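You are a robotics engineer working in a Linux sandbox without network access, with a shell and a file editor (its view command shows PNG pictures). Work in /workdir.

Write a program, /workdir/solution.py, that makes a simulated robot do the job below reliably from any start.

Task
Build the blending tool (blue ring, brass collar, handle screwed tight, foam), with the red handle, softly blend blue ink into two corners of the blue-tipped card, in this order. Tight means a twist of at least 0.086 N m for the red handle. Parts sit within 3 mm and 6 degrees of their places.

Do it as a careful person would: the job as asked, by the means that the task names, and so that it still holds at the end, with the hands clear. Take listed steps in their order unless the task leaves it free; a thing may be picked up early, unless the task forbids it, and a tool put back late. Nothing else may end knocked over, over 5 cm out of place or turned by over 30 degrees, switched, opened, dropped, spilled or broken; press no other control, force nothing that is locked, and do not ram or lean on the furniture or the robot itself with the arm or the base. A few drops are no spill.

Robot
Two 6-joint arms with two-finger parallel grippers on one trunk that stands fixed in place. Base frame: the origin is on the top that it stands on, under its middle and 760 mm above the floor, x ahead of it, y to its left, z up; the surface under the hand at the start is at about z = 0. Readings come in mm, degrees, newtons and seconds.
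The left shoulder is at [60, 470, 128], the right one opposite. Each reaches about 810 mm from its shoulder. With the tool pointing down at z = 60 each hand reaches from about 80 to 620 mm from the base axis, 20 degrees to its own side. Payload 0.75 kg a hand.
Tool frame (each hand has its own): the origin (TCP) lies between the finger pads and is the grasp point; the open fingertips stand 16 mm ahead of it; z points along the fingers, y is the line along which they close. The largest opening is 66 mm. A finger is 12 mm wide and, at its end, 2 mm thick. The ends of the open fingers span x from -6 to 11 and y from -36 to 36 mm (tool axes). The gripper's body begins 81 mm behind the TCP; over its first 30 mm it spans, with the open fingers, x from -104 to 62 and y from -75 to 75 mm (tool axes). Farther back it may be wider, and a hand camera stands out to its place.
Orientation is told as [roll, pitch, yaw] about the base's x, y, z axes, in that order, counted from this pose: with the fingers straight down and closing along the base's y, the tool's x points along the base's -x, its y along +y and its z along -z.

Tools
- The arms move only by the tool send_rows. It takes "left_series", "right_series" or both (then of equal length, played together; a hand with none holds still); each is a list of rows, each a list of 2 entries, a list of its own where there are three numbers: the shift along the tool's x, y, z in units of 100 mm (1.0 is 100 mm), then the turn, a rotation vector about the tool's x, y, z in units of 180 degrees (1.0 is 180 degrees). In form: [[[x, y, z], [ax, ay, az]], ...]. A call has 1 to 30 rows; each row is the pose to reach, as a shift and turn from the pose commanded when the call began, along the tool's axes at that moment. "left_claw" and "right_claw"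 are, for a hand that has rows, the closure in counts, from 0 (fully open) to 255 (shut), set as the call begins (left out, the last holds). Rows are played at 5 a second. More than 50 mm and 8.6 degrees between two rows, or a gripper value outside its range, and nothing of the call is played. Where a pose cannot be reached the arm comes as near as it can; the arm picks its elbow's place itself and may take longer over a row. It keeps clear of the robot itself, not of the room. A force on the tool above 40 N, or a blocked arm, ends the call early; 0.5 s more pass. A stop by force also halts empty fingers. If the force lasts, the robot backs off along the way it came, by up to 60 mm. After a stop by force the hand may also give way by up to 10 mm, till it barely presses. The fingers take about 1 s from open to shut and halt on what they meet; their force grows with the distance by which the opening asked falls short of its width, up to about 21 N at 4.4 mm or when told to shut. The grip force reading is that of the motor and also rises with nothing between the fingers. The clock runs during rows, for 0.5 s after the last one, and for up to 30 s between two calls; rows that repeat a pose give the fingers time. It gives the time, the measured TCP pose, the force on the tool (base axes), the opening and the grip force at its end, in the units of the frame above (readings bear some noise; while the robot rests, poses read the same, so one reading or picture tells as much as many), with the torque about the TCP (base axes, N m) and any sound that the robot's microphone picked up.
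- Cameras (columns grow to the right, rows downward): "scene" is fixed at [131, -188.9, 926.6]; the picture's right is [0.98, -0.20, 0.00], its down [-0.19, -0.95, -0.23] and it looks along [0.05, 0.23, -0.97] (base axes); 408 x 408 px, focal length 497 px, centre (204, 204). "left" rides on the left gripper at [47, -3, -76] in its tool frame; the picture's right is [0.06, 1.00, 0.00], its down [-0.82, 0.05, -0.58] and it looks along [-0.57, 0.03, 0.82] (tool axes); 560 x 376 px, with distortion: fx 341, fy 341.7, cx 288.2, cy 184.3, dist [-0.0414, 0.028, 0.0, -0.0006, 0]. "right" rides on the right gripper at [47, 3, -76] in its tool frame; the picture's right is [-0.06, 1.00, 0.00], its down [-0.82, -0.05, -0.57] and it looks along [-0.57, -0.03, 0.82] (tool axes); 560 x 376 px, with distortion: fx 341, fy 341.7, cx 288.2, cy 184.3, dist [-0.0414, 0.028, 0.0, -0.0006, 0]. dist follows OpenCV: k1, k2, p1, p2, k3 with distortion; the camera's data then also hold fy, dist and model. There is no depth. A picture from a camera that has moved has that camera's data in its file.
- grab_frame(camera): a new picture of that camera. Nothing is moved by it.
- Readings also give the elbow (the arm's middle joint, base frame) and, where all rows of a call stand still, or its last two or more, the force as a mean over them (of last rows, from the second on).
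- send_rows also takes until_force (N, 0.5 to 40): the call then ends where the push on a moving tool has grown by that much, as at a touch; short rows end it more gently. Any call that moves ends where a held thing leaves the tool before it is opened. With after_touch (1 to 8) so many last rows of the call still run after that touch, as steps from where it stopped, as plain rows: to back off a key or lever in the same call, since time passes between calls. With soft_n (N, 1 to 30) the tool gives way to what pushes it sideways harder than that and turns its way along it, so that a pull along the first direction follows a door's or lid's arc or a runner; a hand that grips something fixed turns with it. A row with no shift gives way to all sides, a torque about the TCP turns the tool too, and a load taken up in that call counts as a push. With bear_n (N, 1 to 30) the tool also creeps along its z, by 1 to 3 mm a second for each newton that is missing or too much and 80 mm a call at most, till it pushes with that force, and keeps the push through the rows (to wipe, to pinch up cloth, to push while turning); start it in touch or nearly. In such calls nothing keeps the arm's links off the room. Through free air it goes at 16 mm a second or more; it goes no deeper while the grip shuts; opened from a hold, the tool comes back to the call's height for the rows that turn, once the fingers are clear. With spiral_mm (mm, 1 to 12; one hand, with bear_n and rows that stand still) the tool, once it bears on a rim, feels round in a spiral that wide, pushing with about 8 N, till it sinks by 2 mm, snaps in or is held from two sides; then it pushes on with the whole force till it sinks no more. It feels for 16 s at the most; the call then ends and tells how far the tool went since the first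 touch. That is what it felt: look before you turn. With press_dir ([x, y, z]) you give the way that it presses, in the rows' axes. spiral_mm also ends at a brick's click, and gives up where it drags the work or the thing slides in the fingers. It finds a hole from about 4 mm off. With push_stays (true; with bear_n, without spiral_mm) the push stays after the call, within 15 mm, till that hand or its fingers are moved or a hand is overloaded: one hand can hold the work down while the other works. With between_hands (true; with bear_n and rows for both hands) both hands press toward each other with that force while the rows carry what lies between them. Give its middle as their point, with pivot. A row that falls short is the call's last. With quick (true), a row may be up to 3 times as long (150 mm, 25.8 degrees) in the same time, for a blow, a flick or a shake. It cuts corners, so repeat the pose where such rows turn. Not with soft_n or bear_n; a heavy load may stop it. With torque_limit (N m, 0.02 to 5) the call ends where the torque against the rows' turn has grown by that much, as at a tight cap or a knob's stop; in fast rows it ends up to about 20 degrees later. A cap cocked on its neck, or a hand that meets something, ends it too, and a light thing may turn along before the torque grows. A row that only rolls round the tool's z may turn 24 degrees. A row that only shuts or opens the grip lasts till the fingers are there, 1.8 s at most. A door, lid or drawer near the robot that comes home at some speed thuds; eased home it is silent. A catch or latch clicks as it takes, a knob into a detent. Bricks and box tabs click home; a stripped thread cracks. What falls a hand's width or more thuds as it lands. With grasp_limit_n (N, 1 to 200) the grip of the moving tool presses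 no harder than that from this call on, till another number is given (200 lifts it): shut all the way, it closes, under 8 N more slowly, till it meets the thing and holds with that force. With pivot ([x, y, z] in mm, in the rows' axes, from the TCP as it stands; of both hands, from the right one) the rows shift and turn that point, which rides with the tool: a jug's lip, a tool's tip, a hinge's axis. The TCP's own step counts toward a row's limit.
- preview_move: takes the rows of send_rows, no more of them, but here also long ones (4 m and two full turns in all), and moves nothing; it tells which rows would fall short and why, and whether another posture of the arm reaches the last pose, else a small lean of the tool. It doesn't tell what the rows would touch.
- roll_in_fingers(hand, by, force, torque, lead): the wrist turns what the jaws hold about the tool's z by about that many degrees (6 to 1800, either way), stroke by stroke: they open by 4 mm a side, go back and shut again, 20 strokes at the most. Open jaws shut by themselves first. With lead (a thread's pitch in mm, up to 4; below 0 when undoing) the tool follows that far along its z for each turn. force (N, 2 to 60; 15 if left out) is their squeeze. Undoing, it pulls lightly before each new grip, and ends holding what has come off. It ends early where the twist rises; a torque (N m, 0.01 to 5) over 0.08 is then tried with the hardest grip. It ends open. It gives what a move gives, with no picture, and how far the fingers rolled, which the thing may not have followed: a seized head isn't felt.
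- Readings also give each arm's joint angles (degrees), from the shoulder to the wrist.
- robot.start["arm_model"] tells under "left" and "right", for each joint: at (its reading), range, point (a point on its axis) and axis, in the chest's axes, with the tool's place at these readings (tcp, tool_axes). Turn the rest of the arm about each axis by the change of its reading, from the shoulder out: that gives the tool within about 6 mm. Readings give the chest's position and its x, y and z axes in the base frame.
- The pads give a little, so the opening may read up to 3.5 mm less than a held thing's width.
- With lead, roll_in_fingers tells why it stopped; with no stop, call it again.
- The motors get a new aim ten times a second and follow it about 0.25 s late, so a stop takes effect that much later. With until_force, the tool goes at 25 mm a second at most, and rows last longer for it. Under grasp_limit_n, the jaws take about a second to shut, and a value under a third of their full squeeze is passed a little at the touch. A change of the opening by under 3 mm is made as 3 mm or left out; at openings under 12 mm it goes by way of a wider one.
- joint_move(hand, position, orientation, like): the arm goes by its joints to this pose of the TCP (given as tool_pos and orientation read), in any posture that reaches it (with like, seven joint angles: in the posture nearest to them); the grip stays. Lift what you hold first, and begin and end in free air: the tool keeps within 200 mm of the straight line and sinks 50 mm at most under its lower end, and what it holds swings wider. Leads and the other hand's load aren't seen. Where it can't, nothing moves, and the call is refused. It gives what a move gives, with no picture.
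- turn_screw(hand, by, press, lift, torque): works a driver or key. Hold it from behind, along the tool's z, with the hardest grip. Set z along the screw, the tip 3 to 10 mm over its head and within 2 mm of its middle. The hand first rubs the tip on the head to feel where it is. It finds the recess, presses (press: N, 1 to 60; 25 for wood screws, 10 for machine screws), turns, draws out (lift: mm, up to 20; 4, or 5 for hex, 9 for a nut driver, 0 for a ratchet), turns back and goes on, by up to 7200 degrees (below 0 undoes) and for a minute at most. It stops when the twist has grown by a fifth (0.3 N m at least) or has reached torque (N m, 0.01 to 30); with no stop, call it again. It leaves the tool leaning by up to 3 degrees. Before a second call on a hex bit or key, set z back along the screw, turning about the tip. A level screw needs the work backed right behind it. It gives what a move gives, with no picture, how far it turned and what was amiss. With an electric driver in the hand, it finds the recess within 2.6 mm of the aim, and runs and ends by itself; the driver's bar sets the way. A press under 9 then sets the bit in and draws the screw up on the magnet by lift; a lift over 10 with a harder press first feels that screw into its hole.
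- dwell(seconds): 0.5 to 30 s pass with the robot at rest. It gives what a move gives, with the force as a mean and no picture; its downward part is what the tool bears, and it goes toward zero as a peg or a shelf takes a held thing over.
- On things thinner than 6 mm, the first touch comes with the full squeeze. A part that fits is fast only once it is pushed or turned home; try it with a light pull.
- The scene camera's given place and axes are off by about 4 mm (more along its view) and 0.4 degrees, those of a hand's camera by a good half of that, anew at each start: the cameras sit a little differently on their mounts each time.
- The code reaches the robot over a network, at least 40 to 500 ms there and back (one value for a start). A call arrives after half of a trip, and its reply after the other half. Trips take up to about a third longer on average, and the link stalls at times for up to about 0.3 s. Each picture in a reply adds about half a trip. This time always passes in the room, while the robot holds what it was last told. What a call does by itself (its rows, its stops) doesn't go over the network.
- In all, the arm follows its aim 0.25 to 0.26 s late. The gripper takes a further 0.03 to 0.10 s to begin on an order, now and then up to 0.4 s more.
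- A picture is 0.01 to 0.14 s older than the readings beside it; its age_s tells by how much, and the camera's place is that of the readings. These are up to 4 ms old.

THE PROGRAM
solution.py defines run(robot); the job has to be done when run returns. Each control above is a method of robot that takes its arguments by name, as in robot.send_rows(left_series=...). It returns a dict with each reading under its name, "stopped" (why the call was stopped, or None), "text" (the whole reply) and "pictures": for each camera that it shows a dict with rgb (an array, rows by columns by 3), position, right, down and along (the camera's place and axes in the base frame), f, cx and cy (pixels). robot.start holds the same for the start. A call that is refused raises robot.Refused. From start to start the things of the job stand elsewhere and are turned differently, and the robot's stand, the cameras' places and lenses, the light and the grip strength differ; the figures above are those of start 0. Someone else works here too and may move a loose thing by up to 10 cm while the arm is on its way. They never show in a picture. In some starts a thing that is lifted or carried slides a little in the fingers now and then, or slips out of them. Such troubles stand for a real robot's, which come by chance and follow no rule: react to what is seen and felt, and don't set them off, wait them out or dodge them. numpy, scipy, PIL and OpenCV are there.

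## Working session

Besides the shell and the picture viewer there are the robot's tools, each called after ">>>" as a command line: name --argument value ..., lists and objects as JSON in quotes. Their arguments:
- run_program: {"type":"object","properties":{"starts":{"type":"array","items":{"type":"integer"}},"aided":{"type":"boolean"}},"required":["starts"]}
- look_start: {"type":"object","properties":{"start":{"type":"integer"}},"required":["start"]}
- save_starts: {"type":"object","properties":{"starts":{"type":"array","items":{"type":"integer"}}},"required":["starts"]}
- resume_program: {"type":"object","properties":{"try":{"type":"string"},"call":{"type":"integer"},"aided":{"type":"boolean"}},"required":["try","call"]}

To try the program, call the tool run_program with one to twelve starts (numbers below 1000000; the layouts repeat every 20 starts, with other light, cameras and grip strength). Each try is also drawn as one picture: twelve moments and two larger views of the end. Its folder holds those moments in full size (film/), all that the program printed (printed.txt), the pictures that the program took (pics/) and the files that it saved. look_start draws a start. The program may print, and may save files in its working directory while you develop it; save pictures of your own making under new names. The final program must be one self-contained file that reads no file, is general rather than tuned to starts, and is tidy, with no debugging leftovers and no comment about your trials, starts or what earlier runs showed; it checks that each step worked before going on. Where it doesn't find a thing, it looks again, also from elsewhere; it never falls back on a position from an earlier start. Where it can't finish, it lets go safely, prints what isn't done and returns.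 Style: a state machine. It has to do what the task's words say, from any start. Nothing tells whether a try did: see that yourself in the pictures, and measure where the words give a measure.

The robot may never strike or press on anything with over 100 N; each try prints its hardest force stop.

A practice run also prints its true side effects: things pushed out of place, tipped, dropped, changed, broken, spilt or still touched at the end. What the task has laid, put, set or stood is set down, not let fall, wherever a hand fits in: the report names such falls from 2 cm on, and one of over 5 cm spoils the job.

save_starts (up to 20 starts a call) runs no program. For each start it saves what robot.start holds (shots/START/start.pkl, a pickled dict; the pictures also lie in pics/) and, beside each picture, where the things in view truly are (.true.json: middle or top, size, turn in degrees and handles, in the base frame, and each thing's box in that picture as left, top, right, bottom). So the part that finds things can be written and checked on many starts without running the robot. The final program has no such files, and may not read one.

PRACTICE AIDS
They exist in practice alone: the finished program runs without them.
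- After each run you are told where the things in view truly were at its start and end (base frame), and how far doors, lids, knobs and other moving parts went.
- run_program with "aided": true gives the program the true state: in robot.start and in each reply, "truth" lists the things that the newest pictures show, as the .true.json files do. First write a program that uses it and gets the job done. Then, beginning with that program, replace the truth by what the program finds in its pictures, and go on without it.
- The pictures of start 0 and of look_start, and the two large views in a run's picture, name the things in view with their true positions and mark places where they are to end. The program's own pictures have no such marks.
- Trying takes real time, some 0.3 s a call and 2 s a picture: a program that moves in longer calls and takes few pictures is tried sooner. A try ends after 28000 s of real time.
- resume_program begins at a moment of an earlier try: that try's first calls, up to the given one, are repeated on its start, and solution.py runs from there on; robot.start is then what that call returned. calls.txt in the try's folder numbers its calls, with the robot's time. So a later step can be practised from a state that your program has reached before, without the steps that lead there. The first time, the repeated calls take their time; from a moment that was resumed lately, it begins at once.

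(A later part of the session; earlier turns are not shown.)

```bash
cd /workdir && cat src/10_geom.py src/20_arm.py src/25_body.py
```

```text
import collections
import copy
import enum
import functools
import math

import cv2
import numpy as np
from scipy.spatial.transform import Rotation

UP, TCP = np.array([0.0, 0.0, 1.0]), np.zeros(3)
TOOL_DOWN = np.diag([-1.0, 1.0, -1.0])


class Trouble(Exception):
    """A step did not work; the state machine decides what comes next."""


# ---------------------------------------------------------------- geometry

def unit(v):
    v = np.asarray(v, float)
    return v / np.linalg.norm(v)


def norm(v):
    return float(np.linalg.norm(v))


def turn(w):
    """Rotation matrix of a rotation vector (radians)."""
    return cv2.Rodrigues(np.asarray(w, float))[0]


def turn_of(R):
    """Rotation vector (radians) of a rotation matrix."""
    return Rotation.from_matrix(R).as_rotvec()


def nearest_rotation(M):
    u, _, v = np.linalg.svd(np.asarray(M, float))
    return u @ v


def heading(deg):
    return np.array([math.cos(math.radians(deg)), math.sin(math.radians(deg)), 0.0])


def bearing(v):
    return math.degrees(math.atan2(v[1], v[0]))


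def angle_between(a, b):
    return math.degrees(math.acos(np.clip(unit(a) @ unit(b), -1, 1)))


def turn_onto(a, b, share=1.0):
    """The shortest turn that brings the direction a onto b, or a share of it."""
    return turn(unit(np.cross(a, b) + 1e-12) * math.radians(angle_between(a, b)) * share)


def at_height(p, z):
    return np.array([p[0], p[1], z], float)


def gap_of(sideways, upward):
    """The signed distance from a box, given the distances beyond two of its faces."""
    return np.hypot(np.maximum(sideways, 0), np.maximum(upward, 0)) + np.minimum(np.maximum(sideways, upward), 0)


def tool_pose(yaw, lean=0.0):
    """Fingers down, camera looking toward `yaw`; a positive lean lowers the camera's side."""
    return turn(UP * math.radians(yaw)) @ turn([0, -math.radians(lean), 0]) @ TOOL_DOWN


def read_rotation(angles):
    return Rotation.from_euler("xyz", angles, degrees=True).as_matrix() @ TOOL_DOWN


def picture_axes(picture):
    return nearest_rotation(np.array([picture["right"], picture["down"], picture["along"]]).T)


def blur(image, sigma):
    return cv2.GaussianBlur(image, (0, 0), sigma)


class Camera:
    """A picture together with the place and the axes (right, down, along) it was taken from."""

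    def __init__(self, picture, p, R):
        self.picture, self.rgb, self.p, self.R = picture, picture["rgb"], p, R
        f = picture["f"]
        self.K = np.array([[f, 0, picture["cx"]], [0, picture.get("fy", f), picture["cy"]], [0, 0, 1.0]])
        self.dist = np.array(picture.get("dist", np.zeros(5)), float)

    def project(self, points):
        X = (np.asarray(points, float) - self.p) @ self.R
        depth = np.maximum(X[..., 2], 1e-3)
        x, y = np.clip(X[..., 0] / depth, -2, 2), np.clip(X[..., 1] / depth, -2, 2)
        r = x * x + y * y
        k1, k2, p1, p2, k3 = self.dist
        gain = 1 + r * (k1 + r * (k2 + r * k3))
        u = x * gain + 2 * p1 * x * y + p2 * (r + 2 * x * x)
        v = y * gain + p1 * (r + 2 * y * y) + 2 * p2 * x * y
        return np.stack([self.K[0, 0] * u + self.K[0, 2], self.K[1, 1] * v + self.K[1, 2]], -1)

    def ray(self, uv):
        uv = np.asarray(uv, float)
        flat = cv2.undistortPoints(uv.reshape(-1, 1, 2), self.K, self.dist).reshape(-1, 2)
        return (np.c_[flat, np.ones(len(flat))] @ self.R.T).reshape(uv.shape[:-1] + (3,))

    def hit(self, uv, z):
        """Where the rays through these pixels meet the level z."""
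        d = self.ray(uv)
        return self.p + d * ((z - self.p[2]) / np.minimum(d[..., 2], -1e-3))[..., None]

    def inside(self, uv, margin=0):
        h, w = self.rgb.shape[:2]
        u, v = uv[..., 0], uv[..., 1]
        return (u >= margin) & (u <= w - 1 - margin) & (v >= margin) & (v <= h - 1 - margin)

    def scale(self, point):
        """Pixels to the millimetre at that point."""
        return self.K[0, 0] / max((point - self.p) @ self.R[:, 2], 1.0)


def sample(image, uv):
    uv = np.asarray(uv, np.float32)
    grid = uv.reshape(-1, uv.shape[-2], 2)
    out = cv2.remap(image, grid[..., 0], grid[..., 1], cv2.INTER_LINEAR, borderMode=cv2.BORDER_REPLICATE)
    return out.reshape(uv.shape[:-1] + image.shape[2:])


# ---------------------------------------------------------------- the arms

class Chain:
    """The nominal kinematics of one arm."""
    JOINTS = [0, 1, 3, 4, 5, 6]

    def __init__(self, start, hand):
        model, chest = start["arm_model"][hand], np.array(start["chest position"])
        self.home = np.radians(model["at"])[self.JOINTS]
        self.limits = np.radians(model["range"])[self.JOINTS]
        self.points = np.array(model["point"])[self.JOINTS] + chest
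        self.axes = np.array([unit(model["axis"][j]) for j in self.JOINTS])
        self.tcp = np.array(model["tcp"]) + chest
        self.tool = nearest_rotation(np.array(model["tool_axes"]).T)

    def links(self, q):
        R, t, points, axes = np.eye(3), np.zeros(3), [], []
        for point, axis, angle in zip(self.points, self.axes, q - self.home):
            points.append(R @ point + t)
            axes.append(R @ axis)
            step = turn(axis * angle)
            t, R = t + R @ (point - step @ point), R @ step
        return R @ self.tcp + t, R @ self.tool, np.array(points), np.array(axes)

    def forward(self, q):
        return self.links(q)[:2]

    def jacobian(self, q):
        p, _, points, axes = self.links(q)
        return np.vstack([np.cross(axes, p - points).T, axes.T])

    def inverse(self, p, R, q):
        """Joint angles for a pose, searched from q; None if it is not reached."""
        q = np.array(q, float)
        for _ in range(40):
            now, axes_now, points, axes = self.links(q)
            error = np.r_[p - now, 200 * turn_of(R @ axes_now.T)]
            if np.abs(error).max() < 0.005:
                return q
            J = np.vstack([np.cross(axes, now - points).T, 200 * axes.T])
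            step = np.linalg.solve(J.T @ J + np.eye(6), J.T @ error)
            q += step * min(1.0, 0.3 / np.abs(step).max())
        return None


class Arm:
    """One arm, moved in true coordinates.

    `error` holds what the calibration found: the shift and turn of the arm's foot, the zero
    of each joint, and the shift and turn of the camera on its mount. Friction lets a joint
    trail its aim, so the aim is set ahead by the lag that the joint showed in that direction.
    """
    PLAY = np.radians([0.15, 0.8, 0.35, 0.18, 0.2, 0.2])
    ERROR_SPREAD = np.r_[10, 10, 3, np.radians([0.5, 0.5, 0.5, 1, 1, 1.5, 3, 3, 4]),
                         2, 2, 2, np.radians([0.3, 0.3, 0.3])]

    def __init__(self, robot, hand):
        self.robot, self.hand = robot, hand
        self.side = 1 if hand == "left" else -1
        self.chain = Chain(robot.start, hand)
        self.shoulder = self.chain.points[1]
        self.error = np.zeros(18)
        self.q = self.chain.home.copy()
        self.read(robot.start)
        self.aim = self.q.copy()
        self.lag = np.array([-self.PLAY, self.PLAY])
        picture = robot.start["pictures"][hand]
        p, R = self.chain.forward(self.q)
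        self.mount = R.T @ (picture["position"] - p), R.T @ picture_axes(picture)

    def read(self, reply):
        self.reply = reply
        rough = np.radians(reply[self.hand + "_joint angles"])[Chain.JOINTS]
        q = self.chain.inverse(np.array(reply[self.hand + "_tool_pos"]),
                               read_rotation(reply[self.hand + "_orientation"]), rough)
        self.q = rough if q is None or np.abs(q - rough).max() > 0.01 else q
        self.width = reply[self.hand + "_width"]

    def snap(self):
        """A picture of the hand's camera; its place also tells where the joints have come to rest."""
        picture = self.robot.grab_frame(camera=self.hand)["pictures"][self.hand]
        R = picture_axes(picture) @ self.mount[1].T
        q = self.chain.inverse(picture["position"] - R @ self.mount[0], R, self.q)
        self.q = self.q if q is None else q
        return picture

    def pose(self, q=None, error=None):
        """The true place and axes of the tool."""
        error = self.error if error is None else error
        p, R = self.chain.forward((self.q if q is None else q) + error[6:12])
        foot, lean = self.chain.points[0], turn(error[3:6])
        return lean @ (p - foot) + foot + error[:3], lean @ R

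    def camera_pose(self, q, error=None):
        error = self.error if error is None else error
        p, R = self.pose(q, error)
        return p + R @ (self.mount[0] + error[12:15]), R @ turn(error[15:]) @ self.mount[1]

    def solve(self, p, R, near):
        """Joint readings at which the tool truly has that pose."""
        foot, lean = self.chain.points[0], turn(self.error[3:6])
        q = self.chain.inverse(lean.T @ (p - foot - self.error[:3]) + foot, lean.T @ R, near + self.error[6:12])
        if q is None:
            raise Trouble(f"the {self.hand} hand cannot reach {np.round(p)}")
        return q - self.error[6:12]

    def leeway(self, q):
        """Degrees from the nearest joint limit; a stretched elbow counts as one."""
        limits = self.chain.limits
        return math.degrees(min((q - limits[:, 0]).min(), (limits[:, 1] - q).min(), q[2] - math.radians(14)))

    def posture(self, p, R):
        """The joint readings for a pose with the elbow up and the wrist unflipped, or None."""
        away = at_height(p - 200 * R[:, 2] - self.shoulder, 0)
        swing = math.radians(bearing(away)) * self.chain.axes[0][2]
        q = np.array([swing, 0.0, math.radians(90), 0.0, math.radians(90), 0.0])
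        _, upright, _, axes = self.chain.links(q)
        tipped = turn(np.cross(upright[:, 2], R[:, 2])) @ upright
        q[5] = turn_of(R @ tipped.T) @ axes[5]
        try:
            q = self.solve(p, R, q)
        except Trouble:
            return None
        q[5] = (q[5] + math.pi) % (2 * math.pi) - math.pi
        return q if self.leeway(q) > 3 and q[4] > math.radians(8) else None

    def line(self, p, R, step=30.0, degrees=7.0, start=None):
        """Joint waypoints along a straight line to a pose; the wrist rolls the way its range allows."""
        q = self.q if start is None else start
        p0, R0 = self.pose(q)
        goal = self.posture(p, R)
        if goal is None:
            raise Trouble(f"the {self.hand} hand cannot reach {np.round(p)}")
        roll = goal[5] - q[5]
        unrolled = self.pose(goal - np.eye(6)[5] * roll)[1]
        w = turn_of(unrolled @ R0.T)
        spin = turn_of(unrolled.T @ self.pose(goal - np.eye(6)[5] * roll + np.eye(6)[5] * 0.1)[1]) * 10 * roll
        total = max(norm(w + R0 @ spin), norm(w + R @ spin))
        n = max(1, math.ceil(max(norm(p - p0) / step, math.degrees(total) / degrees)))
        path = []
        for k in range(1, n + 1):
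            q = self.solve(p0 + (p - p0) * k / n, turn(w * k / n) @ R0 @ turn(spin * k / n), q)
            if self.leeway(q) < 1.5:
                raise Trouble(f"the {self.hand} hand has no way to {np.round(p)}")
            path.append(q)
        return path

    def play(self, rows, aim, **options):
        self.read(self.robot.send_rows(**{self.hand + "_series": rows}, **options))
        self.aim = aim.copy()
        if self.reply["stopped"]:
            self.aim = self.q + self.lag.mean(0)
            raise Trouble(f"the {self.hand} hand was stopped: {self.reply['stopped']}")

    def send(self, aims, rest=2, **options):
        """Play joint aims as rows, splitting steps that are too long for one row."""
        fine, last = [], self.aim
        for aim in aims:
            (p0, R0), (p1, R1) = self.chain.forward(last), self.chain.forward(aim)
            swing = max(norm(turn_of(R0.T @ R1)), abs(aim[5] - last[5]) - np.abs(aim - last)[:5].sum())
            n = math.ceil(max(norm(p1 - p0) / 46, math.degrees(swing) / 8.2, 1))
            fine += [last + (aim - last) * k / n for k in range(1, n + 1)]
            last = aim
        fine += [last] * rest
        for first in range(0, len(fine), 20):
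            p0, R0 = self.chain.forward(self.aim)
            poses = [self.chain.forward(aim) for aim in fine[first:first + 20]]
            rows = [[(R0.T @ (p - p0) / 100).tolist(), (turn_of(R0.T @ R) / math.pi).tolist()] for p, R in poses]
            self.play(rows, fine[first:first + 20][-1], **options)

    def roll(self, degrees, pace=22.0):
        """Turn the tool about its own z, by up to `pace` degrees a row."""
        while abs(degrees) > 0.01:
            part = float(np.clip(degrees, -176, 176))
            n = math.ceil(abs(part) / pace)
            rows = [[[0, 0, 0], [0, 0, part * k / n / 180]] for k in range(1, n + 1)]
            self.play(rows, self.aim + np.eye(6)[5] * math.radians(part))
            degrees -= part

    def follow(self, path, free=True, rest=2):
        """Run along joint waypoints, leading each joint by its lag."""
        aims, last, lead, way = [], self.q, self.aim - self.q, np.zeros(6)
        for q in path:
            step = q - last
            way = np.where(np.abs(step) > 3e-4, np.sign(step), way)
            lead = np.where(way > 0, self.lag[1], np.where(way < 0, self.lag[0], lead))
            aims.append(q + lead)
            last = q
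        before = self.q
        self.send(aims, rest)
        if free:
            self.learn_lag(way, self.q - before)

    def learn_lag(self, way, moved):
        seen = self.aim - self.q
        for j in np.nonzero((way != 0) & (np.abs(moved) > 0.002))[0]:
            k = int(way[j] > 0)
            change = np.clip(seen[j] - self.lag[k, j], -0.01, 0.01)
            self.lag[k, j] += 0.45 * change
            self.lag[1 - k, j] += 0.25 * change

    def move(self, p, R, step=30.0, degrees=7.0):
        self.follow(self.line(np.asarray(p, float), R, step, degrees))

    def shift(self, by):
        """Move the aim by a short step, leaving each joint's lead as it is."""
        p, R = self.pose()
        self.send([self.aim + self.solve(p + by, R, self.q) - self.q], 1)

    def locus(self, point):
        """Where a point of the tool is, and how it moves with each joint."""
        p, R = self.pose()
        J = self.chain.jacobian(self.q + self.error[6:12])
        return p + R @ point, J[:3] + np.cross(J[3:].T, R @ point).T

    def trim(self, goal, point, tolerance, tries, along=None):
        """Nudge the wrist till a point of the tool misses its goal only in one direction; how far off it still is.

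        That direction is the one in which the shoulder moves it, unless `along` names another.
        """
        while True:
            now, J = self.locus(point)
            step = np.linalg.solve(np.c_[J[:, 3:5], J[:, 1] if along is None else along], goal - now)[:2]
            miss, tries = norm(J[:, 3:5] @ step), tries - 1
            if miss < tolerance or tries < 0:
                return miss
            self.send([self.aim + np.r_[0, 0, 0, np.clip(0.85 * step, -0.03, 0.03), 0]], 1)

    def hover(self, p, R, point=TCP, above=5.0, tolerance=0.7, tries=2):
        """Come to rest over a pose, at a place from where the shoulder alone can lower the tool's point onto its goal."""
        goal = self.solve(p, R, self.q)
        rise = np.eye(6)[1] / self.chain.jacobian(goal)[2, 1]
        path = self.line(*self.pose(goal + (above + 6) * rise), step=7)
        self.follow(path + [goal + (above + 3) * rise, goal + above * rise])
        return self.trim(p + R @ point, point, tolerance, tries)

    def lower(self, height, point=TCP, step=4.0, push=4.0, straight=False):
        """Feel the way down, by the shoulder alone or straight, till a point of the tool is at that height.

        Tells whether it came to rest on something first, that is, stayed `push` mm behind its aim.
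        """
        behind = 0.0
        while behind < push:
            now, J = self.locus(point)
            if now[2] < height + 0.5:
                return False
            drop = min(step, now[2] - height + 0.3 * behind)
            if straight:
                self.shift(-drop * UP)
            else:
                self.send([self.aim - np.eye(6)[1] * drop / J[2, 1]], 1)
            behind = max(0.0, behind + drop - now[2] + self.locus(point)[0][2])
        return True

    def claw(self, counts, rest=4, **options):
        self.send([self.aim], rest, **{self.hand + "_claw": int(counts)}, **options)



# ---------------------------------------------------------------- the room that a hand takes up

def hand_boxes(width):
    """The hand as boxes in its tool frame: lowest and highest x, y, z of each."""
    w = width / 2
    boxes = [((-38, -77, -112), (28, 77, -75)), ((28, -22, -112), (64, 22, -70)),
             ((-120, -30, -145), (-38, 30, -92)), ((-38, -38, -215), (38, 38, -112))]
    for z0, z1, x0, x1, thick in ((8, 16, -5, 10, 4), (-8, 8, -12, 13, 11), (-24, -8, -19, 17, 20),
                                  (-40, -24, -26, 20, 28), (-75, -40, -36, 26, 40)):
        boxes += [((x0, w, z0), (x1, w + thick, z1)), ((x0, -w - thick, z0), (x1, -w, z1))]
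    return np.array(boxes, float)


@functools.lru_cache(None)
def hand_points(width):
    """Points all over the boxes of the hand, closer together at the fingertips."""
    points = []
    for low, high in hand_boxes(width):
        pitch = 4.0 if high[2] > 10 else 14.0
        ticks = [np.linspace(a, b, 1 + math.ceil((b - a) / pitch)) for a, b in zip(low, high)]
        grid = np.stack(np.meshgrid(*ticks), -1).reshape(-1, 3)
        points.append(grid[((grid == low) | (grid == high)).any(1)])
    return np.concatenate(points)
```

```bash
cd /workdir && cat src/60_hand.py src/70_grasp.py src/75_patch.py
```

```text
# ---------------------------------------------------------------- a hand at work

MOST_PICTURES = 390


class Grip:
    """A part in the fingers: its foot and its axis in the tool's frame, and the opening that holds it."""

    def __init__(self, part, fit, tool, width):
        p, R = tool
        self.part, self.foot, self.axis, self.width = part, R.T @ (fit.foot - p), R.T @ fit.axis, width

    def fit(self, p, R):
        return Fit(p + R @ self.foot, R @ self.axis)

    def upright(self, R, share=1.0):
        """The tool's axes, turned from R so that the part stands upright."""
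        return turn_onto(R @ self.axis, UP, share) @ R


class Hand(Arm):
    """An arm that knows the room and what it holds."""

    def __init__(self, robot, hand, room):
        super().__init__(robot, hand)
        self.room, self.grip, self.parked = room, None, False

    def play(self, rows, aim, **options):
        self.parked = False
        super().play(rows, aim, **options)
        if self.grip and self.width < self.grip.width / 2:
            raise Trouble(f"the {self.grip.part.name} has left the {self.hand} hand")

    def snap(self):
        self.room.pictures += 1
        if self.room.pictures > MOST_PICTURES:
            raise Trouble("it has taken too many pictures")
        return super().snap()

    def open(self, width):
        self.grip = None
        self.claw(round(255 * max(0.0, 1 - width / 66)))

    def shut(self):
        self.claw(255, 6)

    def relax(self):
        """Stop pushing: aim where the joints are."""
        self.send([self.q + self.lag.mean(0)], 1)

    def plain_shot(self):
        return Shot(self.snap(), self, self.q.copy(), self.width)

    def shoot(self):
        """A shot of the room; it also tells how a held part sits, which is then masked out."""
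        shot = self.plain_shot()
        if self.grip:
            self.check_grip(shot)
            shot.hide(self.grip.part.shape.skin(self.grip.fit(*shot.tool), 1.0))
        return shot

    def body(self, p, R, width=None):
        """Points on the hand and its load, were the tool at that pose."""
        points = p + hand_points(round(width or self.width)) @ R.T
        return np.r_[points, self.grip.part.shape.skin(self.grip.fit(p, R))] if self.grip else points

    def rolled(self, p, R, degrees):
        """The axes R, turned about the fingers so that the last joint reads that angle."""
        for start in (0, 90):
            Q = R @ turn([0, 0, math.radians(start)])
            q = self.posture(p, Q)
            if q is not None:
                return Q @ turn([0, 0, math.radians(degrees) - q[5]])
        raise Trouble(f"the {self.hand} hand cannot reach {np.round(p)}")

    def effort(self, *poses):
        """How awkward the poses are for the arm, from 0 up; infinite if one is out of reach."""
        postures = [self.posture(p, R) for p, R in poses]
        if any(q is None for q in postures):
            return math.inf
        return max(max(0.0, 25 - self.leeway(q)) / 3 + abs(q[5] - self.q[5]) / 2 for q in postures)

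    def within_reach(self, p, R):
        for _ in range(30):
            if self.posture(p, R) is not None:
                break
            p = p + 5 * unit(at_height(self.shoulder - p, 0))
        return p

    def route(self, p, R, height, detour):
        """Joint waypoints up, across and down to a pose, and those of the way across."""
        now, axes = self.pose()
        start = self.within_reach(at_height(now, height), axes) if now[2] < height - 3 else None
        end = self.within_reach(at_height(p, height), R) if p[2] < height - 3 else None
        aside = at_height([max(now[0], p[0], 240), (now[1] + p[1]) / 2 + 40 * self.side], max(now[2], height))
        stops = ([(start, axes, 0)] * (start is not None) + [(aside, axes, 1), (aside, R, 1)] * detour
                 + [(end, R, 1)] * (end is not None) + [(p, R, end is None)])
        path, across = [self.q], []
        for place, turned, sideways in stops:
            leg = self.line(place, turned, *((14.0, 6.0) if self.grip else (30.0, 7.5)), start=path[-1])
            path, across = path + leg + leg[-1:], across + (path[-1:] + leg) * sideways
        return path[1:-1], across

    def travel(self, p, R):
        """Go to a pose, no higher over the table than it takes to pass everything."""
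        best = -math.inf, None
        for detour in (False, True):
            for height in range(45, 240, 15):
                try:
                    path, across = self.route(np.asarray(p, float), R, height, detour)
                except Trouble:
                    continue
                clouds = [self.body(*self.pose(q)) for q in across]
                gap = min(min(self.room.gap(points), points[:, 2].min() - 10) for points in clouds)
                if gap > 10:
                    return self.follow(path)
                best = max(best, (gap, path), key=lambda entry: entry[0])
        if best[0] < 0:
            raise Trouble(f"the {self.hand} hand has no free way to {np.round(p)}")
        return self.follow(best[1])

    def back_off(self, distance):
        """Draw the fingers back along their length."""
        p, R = self.pose()
        self.move(self.within_reach(p - distance * R[:, 2], R), R, step=8)

    def park(self):
        if not self.parked:
            self.travel([300, 480 * self.side, 280], tool_pose(0))
        self.parked = True

    def tap(self, p, R):
        """Bring the load down till it touches near that pose, and rise again."""
        self.move(p + 16 * UP, R, step=8)
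        self.move(p + 6 * UP, R, step=4)
        self.lower(p[2] + 0.5, step=6, push=15, straight=True)
        touched = self.lower(p[2] - 7, step=3, push=1.6, straight=True)
        trace("tap", touched, self.pose()[0] - p, (self.chain.forward(self.aim - self.lag[1])[0] - self.chain.forward(self.q)[0])[2])
        self.move(p + 28 * UP, R, step=12)
        return touched

    def brush(self, spots, senses, R, depth):
        """Short strokes that land and leave on the move, along the closing line, where the load cannot swing."""
        self.travel(spots[0] + 30 * UP, R)
        for height in (16, 7):
            self.move(spots[0] + height * UP, R, step=6)
        trace("brush", depth, senses, self.pose()[0] - spots[0] - 7 * UP)
        depth += np.clip(self.pose()[0][2] - spots[0][2] - 7, -2, 2) * 0.55
        for p, sense in zip(spots, senses):
            way = R[:, 1] * sense
            path = self.line(p - 7 * way + 7 * UP, R, step=12)
            for along, up in ((-6, 3), (-4, -depth), (0, -depth), (4, -depth), (6, 3), (7, 7)):
                path.append(self.solve(p + along * way + up * UP, R, path[-1]))
            self.follow(path, free=False, rest=0)
        self.lift(30)

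    # ------------------------------------------------------------ looking

    def view_pose(self, point, R, distance, off_axis, aside=0.0):
        """Where the tool must be for its camera to see a point that many degrees off the fingers' direction."""
        way = R @ unit([-math.tan(math.radians(off_axis)), math.tan(math.radians(aside)), 1])
        return point - distance * way - R @ self.mount[0]

    def views(self, point, distance, off_axis, aside, first_yaw=0):
        """The reachable, free poses from which to look at a point, each with its cost, by their yaw."""
        views = {}
        for yaw in range(first_yaw, first_yaw + 360, 30):
            R = tool_pose(yaw)
            for extra in (0, 25, 50, 80):
                p = self.view_pose(point, R, distance + extra, off_axis, aside)
                points = self.body(p, R)
                if self.room.gap(points) > 10 and points[:, 2].min() > 25:
                    views[yaw] = self.effort((p, R)) + extra / 40, p, R
                    break
        return {yaw: view for yaw, view in views.items() if view[0] < math.inf}

    def look_at(self, point, height, attempt=0):
        """Shots of a thing of that height from two sides, past what the hand holds; each attempt takes other sides."""
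        point, shots, first = at_height(point, 0.4 * height), [], None
        for side in (1, -1):
            distance, off_axis, aside = (235, 17, 24 * side) if self.grip else (165 + height / 2, 24 + height / 10, 0)
            views = (self.views(point, distance + 20 * attempt, off_axis, aside, 10 * attempt)
                     or self.views(point, 280, 20 if self.grip else 48, 1.4 * aside))
            if not views:
                raise Trouble(f"the {self.hand} hand cannot look at {np.round(point)}")
            order = sorted(views, key=lambda yaw: views[yaw][0])
            if first is None:
                yaw = first = order[4 * attempt % len(order)]
            else:
                yaw = min(order, key=lambda yaw: views[yaw][0] - 8 * abs(math.sin(math.radians(yaw - first))) * (not self.grip))
            self.travel(*views[yaw][1:])
            shots.append(self.shoot())
        return shots

    def check_grip(self, shot):
        """Measure in a shot how the part sits in the fingers; it may have slid, or swung about the fingertips."""
        part, guess, (p, R) = self.grip.part, self.grip.fit(*shot.tool), shot.tool
        tips = p + 13 * R[:, 2]

        def starts(slides, swings):
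            return [Fit(tips + Q @ (guess.foot - tips) + R @ (x, 0, z), Q @ guess.axis)
                    for Q in (turn(R[:, 1] * math.radians(swing)) for swing in swings) for x in (-2, 0, 2) for z in slides]

        sights = part.held_sights(shot)
        held = best_fit(sights, starts([0], [0]), (2, 0.3, 0.01))
        slid = best_fit(sights, starts([0, 5, 10, 16], [0]), (3, 3, 0.01))
        free = best_fit(sights, starts([0, 5, 10, 16], [-20, -10, 0, 10, 20]), (3, 3, 10))
        fit = max((held.support + 0.12, held), (slid.support + 0.06, slid), (free.support, free), key=lambda entry: entry[0])[1]
        trace("grip", part.name, self.grip.foot, self.grip.axis, *[(Grip(part, f, shot.tool, 0).foot, Grip(part, f, shot.tool, 0).axis, round(float(f.support), 2)) for f in (held, slid, free)], self.width, fits=(shot, part, fit))
        if fit.support < 0.3:
            raise Trouble(f"the {part.name} does not sit in the fingers as it should")
        self.grip = Grip(part, fit, shot.tool, self.width)

    # ------------------------------------------------------------ taking and putting down

    def choose_grasp(self, part, options):
        """The best of several (cost, place, axes, opening), or None, after its score; each is raised clear of the ground."""
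        best = -90.0, None
        for cost, p, R, width in options:
            points = p + hand_points(round(width)) @ R.T
            rise = max(0.0, (self.room.level(points) - points[:, 2]).max() - 0.5)
            score = self.room.ease(points + rise * UP, part) - cost - 4 * rise if rise < 2.5 else -math.inf
            if score > best[0]:
                score -= self.effort((p, R), (p - 40 * R[:, 2], R), (p + 50 * UP, R))
                best = max(best, (score, (p + rise * UP, R, width)), key=lambda entry: entry[0])
        return best

    def take(self, part, fit, grasp, stand_off, widths):
        p, R, width = grasp
        self.open(width)
        self.travel(p - stand_off * R[:, 2], R)
        self.close_on(part, fit, p, R, widths)
        del self.room.fits[part]

    def close_on(self, part, fit, p, R, widths):
        """Take a last look at a part from close by, go to the grasp, and close the fingers."""
        shot = self.shoot()
        seen = refine(part.held_sights(shot), fit, (3, 2, 1.5, 1, 0.7, 0.5), (3, 0.05, 0.01))
        trace("last look", part.name, seen.foot - fit.foot, seen.support, fits=(shot, part, seen))
        if seen.support < 0.35 or norm(seen.foot - fit.foot) > 4.5:
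            raise Trouble(f"the {part.name} is no longer where it was")
        p = p + seen.foot - fit.foot
        miss = self.hover(p, R)
        self.lower(p[2], step=5, push=5)
        trace("at", miss, self.pose()[0] - p)
        if self.pose()[0][2] > p[2] + 3:
            raise Trouble(f"the fingers came to rest short of the {part.name}")
        self.shut()
        trace("width", self.width)
        if not widths[0] < self.width < widths[1]:
            raise Trouble(f"the fingers did not close on the {part.name} as they should")
        self.grip = Grip(part, seen, self.pose(), self.width)
        self.grip.foot[1], self.grip.axis = 0.0, unit(self.grip.axis * [1, 0, 1])

    def lift(self, distance):
        p, R = self.pose()
        self.move(self.within_reach(p + distance * UP, R), R, step=7)

    def resting_poses(self, spot):
        """Poses that put the held part on a spot: upright if the hand may lean so far, a disc as nearly so as it can."""
        shape, points = self.grip.part.shape, hand_points(round(self.width))
        for yaw in range(0, 360, 30):
            for share in np.linspace(1, 0, 21) if shape.height < 30 else (1.0, 0.95, 0.9, 0.0):
                R = self.grip.upright(tool_pose(yaw), share)
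                skin = shape.skin(self.grip.fit(np.zeros(3), R))
                p = spot - at_height(skin.mean(0), skin[:, 2].min())
                if ((p + points @ R.T)[:, 2] > np.where(points[:, 2] > -8, -0.8, 8.0)).all():
                    yield p, R
                    break

    def free_spots(self, near, hands):
        """Bare places near a point that these hands reach, the best first."""
        ranked = []
        for x in range(140, 440, 20):
            for y in range(-380, 460, 20):
                spot = np.array([x, y, 0.0])
                reaches = [norm((spot - hand.shoulder)[:2]) for hand in hands]
                if 200 < min(reaches) and max(reaches) < 555:
                    gap = min(self.room.gap(spot[None]), self.room.places[CARD].beyond(spot) if CARD in self.room.places else 99)
                    ranked.append((min(gap, 55) - norm((spot - near)[:2]) / 12 - max(0, 190 - math.hypot(x, y)), spot))
        return [spot for _, spot in sorted(ranked, key=lambda entry: -entry[0])[:10]]

    def put_down(self, near=None, also=None, unsure=3.0):
        """Set the held part on a free spot; `unsure` is how much lower than thought it may hang."""
        part, best = self.grip.part, (-math.inf, None)
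        for rank, spot in enumerate(self.free_spots(self.pose()[0] if near is None else near, [self, also or self])):
            for p, R in self.resting_poses(spot):
                score = self.room.ease(self.body(p, R, self.width + 20)) - rank
                if score > best[0]:
                    score -= self.effort((p, R), (p + 45 * UP, R), (p - 45 * R[:, 2], R))
                    if part.colour == "red" and self.grip.fit(p, R).tilt > 45:
                        score += self.choose_grasp(part, lying_grasps(part, self.grip.fit(p, R)))[0]
                    best = max(best, (score, (p, R)), key=lambda entry: entry[0])
        if best[1] is None:
            raise Trouble(f"there is no free place for the {part.name}")
        p, R = best[1]
        trace("put", self.grip.part.name, best[0], p, R[:, 2], "tilt", self.grip.fit(p, R).tilt)
        self.travel(p + (unsure + 20) * UP, R)
        self.move(p + (unsure + 3) * UP, R, step=5)
        self.lower(p[2] + unsure - 1, step=6, push=12, straight=True)
        touched = self.lower(p[2] - 7, step=2.0 if unsure < 10 else 3.0, push=3.5, straight=True)
        trace("sunk", touched, self.pose()[0] - p)
        self.let_go(self.width + 18)

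    def let_go(self, width):
        """Open the fingers on a part that rests, and leave it."""
        part, fit = self.grip.part, self.grip.fit(*self.pose())
        top = (self.grip.foot + part.shape.height * self.grip.axis)[2]
        self.relax()
        self.open(width)
        self.back_off(26 - min(top, 0.0))
        self.room.note(part, fit)


# ---------------------------------------------------------------- ways to grasp the parts

def disc_grasps(part, fit):
    """Grasps across a level diameter, with the fingers as nearly along the axis as there is room for."""
    axis = fit.axis if fit.axis[2] >= 0 else -fit.axis
    middle, on_rim = fit.at(min(part.shape.height, HEAD_TOP) / 2), fit.tilt > 60
    if fit.tilt < 1:
        ways = [(0.0, tool_pose(yaw)) for yaw in range(0, 360, 15)]
    else:
        leans = [0.0] if on_rim else np.linspace(min(fit.tilt, 42), 0, 4)
        ways = [((leans[0] - lean) / 2, tool_pose(bearing(axis) + 90 * (1 + side), side * lean))
                for lean in leans for side in (-1, 1)]
    points = [(0, 3, 13.5), (8, 3, 14.5)]
    if on_rim:
        points = [(abs(x - 2.5) + 2 * (z - 11), x, z) for x in (-1, 1, 2.5, 4, 6) for z in (11, 13)]
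    for cost, R in ways:
        for more, x, z in points:
            for play in (14, 8):
                yield cost + more + 14 - play, middle - R @ [x, 0, z], R, 2 * part.shape.radius + play


def lying_grasps(part, fit):
    """Slanting grasps on the lying handle or tool, from which the wrist can stand it up, and plumb ones to move it."""
    point = fit.at(43.0 if part is HANDLE else part.shape.height - HANDLE.shape.height + 8)
    rise = math.degrees(math.asin(fit.axis[2]))
    for side, most, leans in ((-1, 68, (20, 25, 30, 35, 40)), (1, 48, (30, 36, 42, 47))):
        for lean in leans:
            left = 90 - lean - rise
            for askew in (0, -9, 9) if left <= most else ():
                R = tool_pose(bearing(fit.axis) + 90 * (1 + side) + askew, side * lean)
                for depth in (9.5, 11.0):
                    cost = abs(askew) + max(0, left + 8 - most) + 4 * (depth - 9.5) + 3 * (side > 0)
                    yield cost, point - R @ [3, 0, depth], R, 34
    for yaw in (0, 180):
        R = tool_pose(bearing(fit.axis) + yaw)
        for height in (0, 2.5, 5):
            for width in (34, 28):
                yield 74 - width + height, point - R @ [3, 0, 8 + height], R, width


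def ferrule_point(part, fit, R):
    """Where the tool goes for its fingertips to hold the upright handle just above its foot."""
    return fit.at(part.shape.height - HANDLE.shape.height + 19.0) - R[:, 0]


def upright_grasps(part, fit):
    for yaw in range(0, 360, 30):
        R = tool_pose(yaw)
        yield 0.0, ferrule_point(part, fit, R), R, 34


# ---------------------------------------------------------------- blending

class Patch:
    """The ink on one corner of the card."""
    # The tint that is aimed at, and the least and most that a stroke should add to it.
    WANTED, GAINS = 0.35, (0.007, 0.02)

    def __init__(self, index):
        self.index, self.tint, self.spots, self.strokes, self.home = index, 0.0, 0, 0, None

    @property
    def done(self):
        return self.tint >= self.WANTED * (1.0 if self.spots < 64 else 0.75)

    def frame(self, card):
        """The corner's tip and the way into the card."""
        return card.at(CORNERS[self.index] * CARD.half), -unit(CORNERS[self.index] @ card.axes)

    def next_spot(self, card):
        """The next of a series of spots that cover a fan evenly, more densely toward the tip."""
        u, v = (self.spots * 0.7548777 + 0.5) % 1, (self.spots * 0.5698403 + 0.5) % 1
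        self.spots += 1
        tip, inward = self.frame(card)
        depth = -4 + 33 * u ** 1.3
        return tip + depth * inward + (2 * v - 1) * (6 + 0.8 * max(depth, 0)) * np.cross(UP, inward)

    def senses(self, card, way):
        """The directions of a round's strokes along a way; they drag the loose card, so more of them lead it home."""
        tip = self.frame(card)[0]
        self.home = tip if self.home is None else self.home
        drift = (tip - self.home) @ way
        back = -1 if drift > 0 else 1
        senses = [back, -back, back, back if abs(drift) > 6 else -back, back, -back, back, back if abs(drift) > 15 else -back]
        return senses[:4] if self.tint > 0.85 * self.WANTED else senses
```

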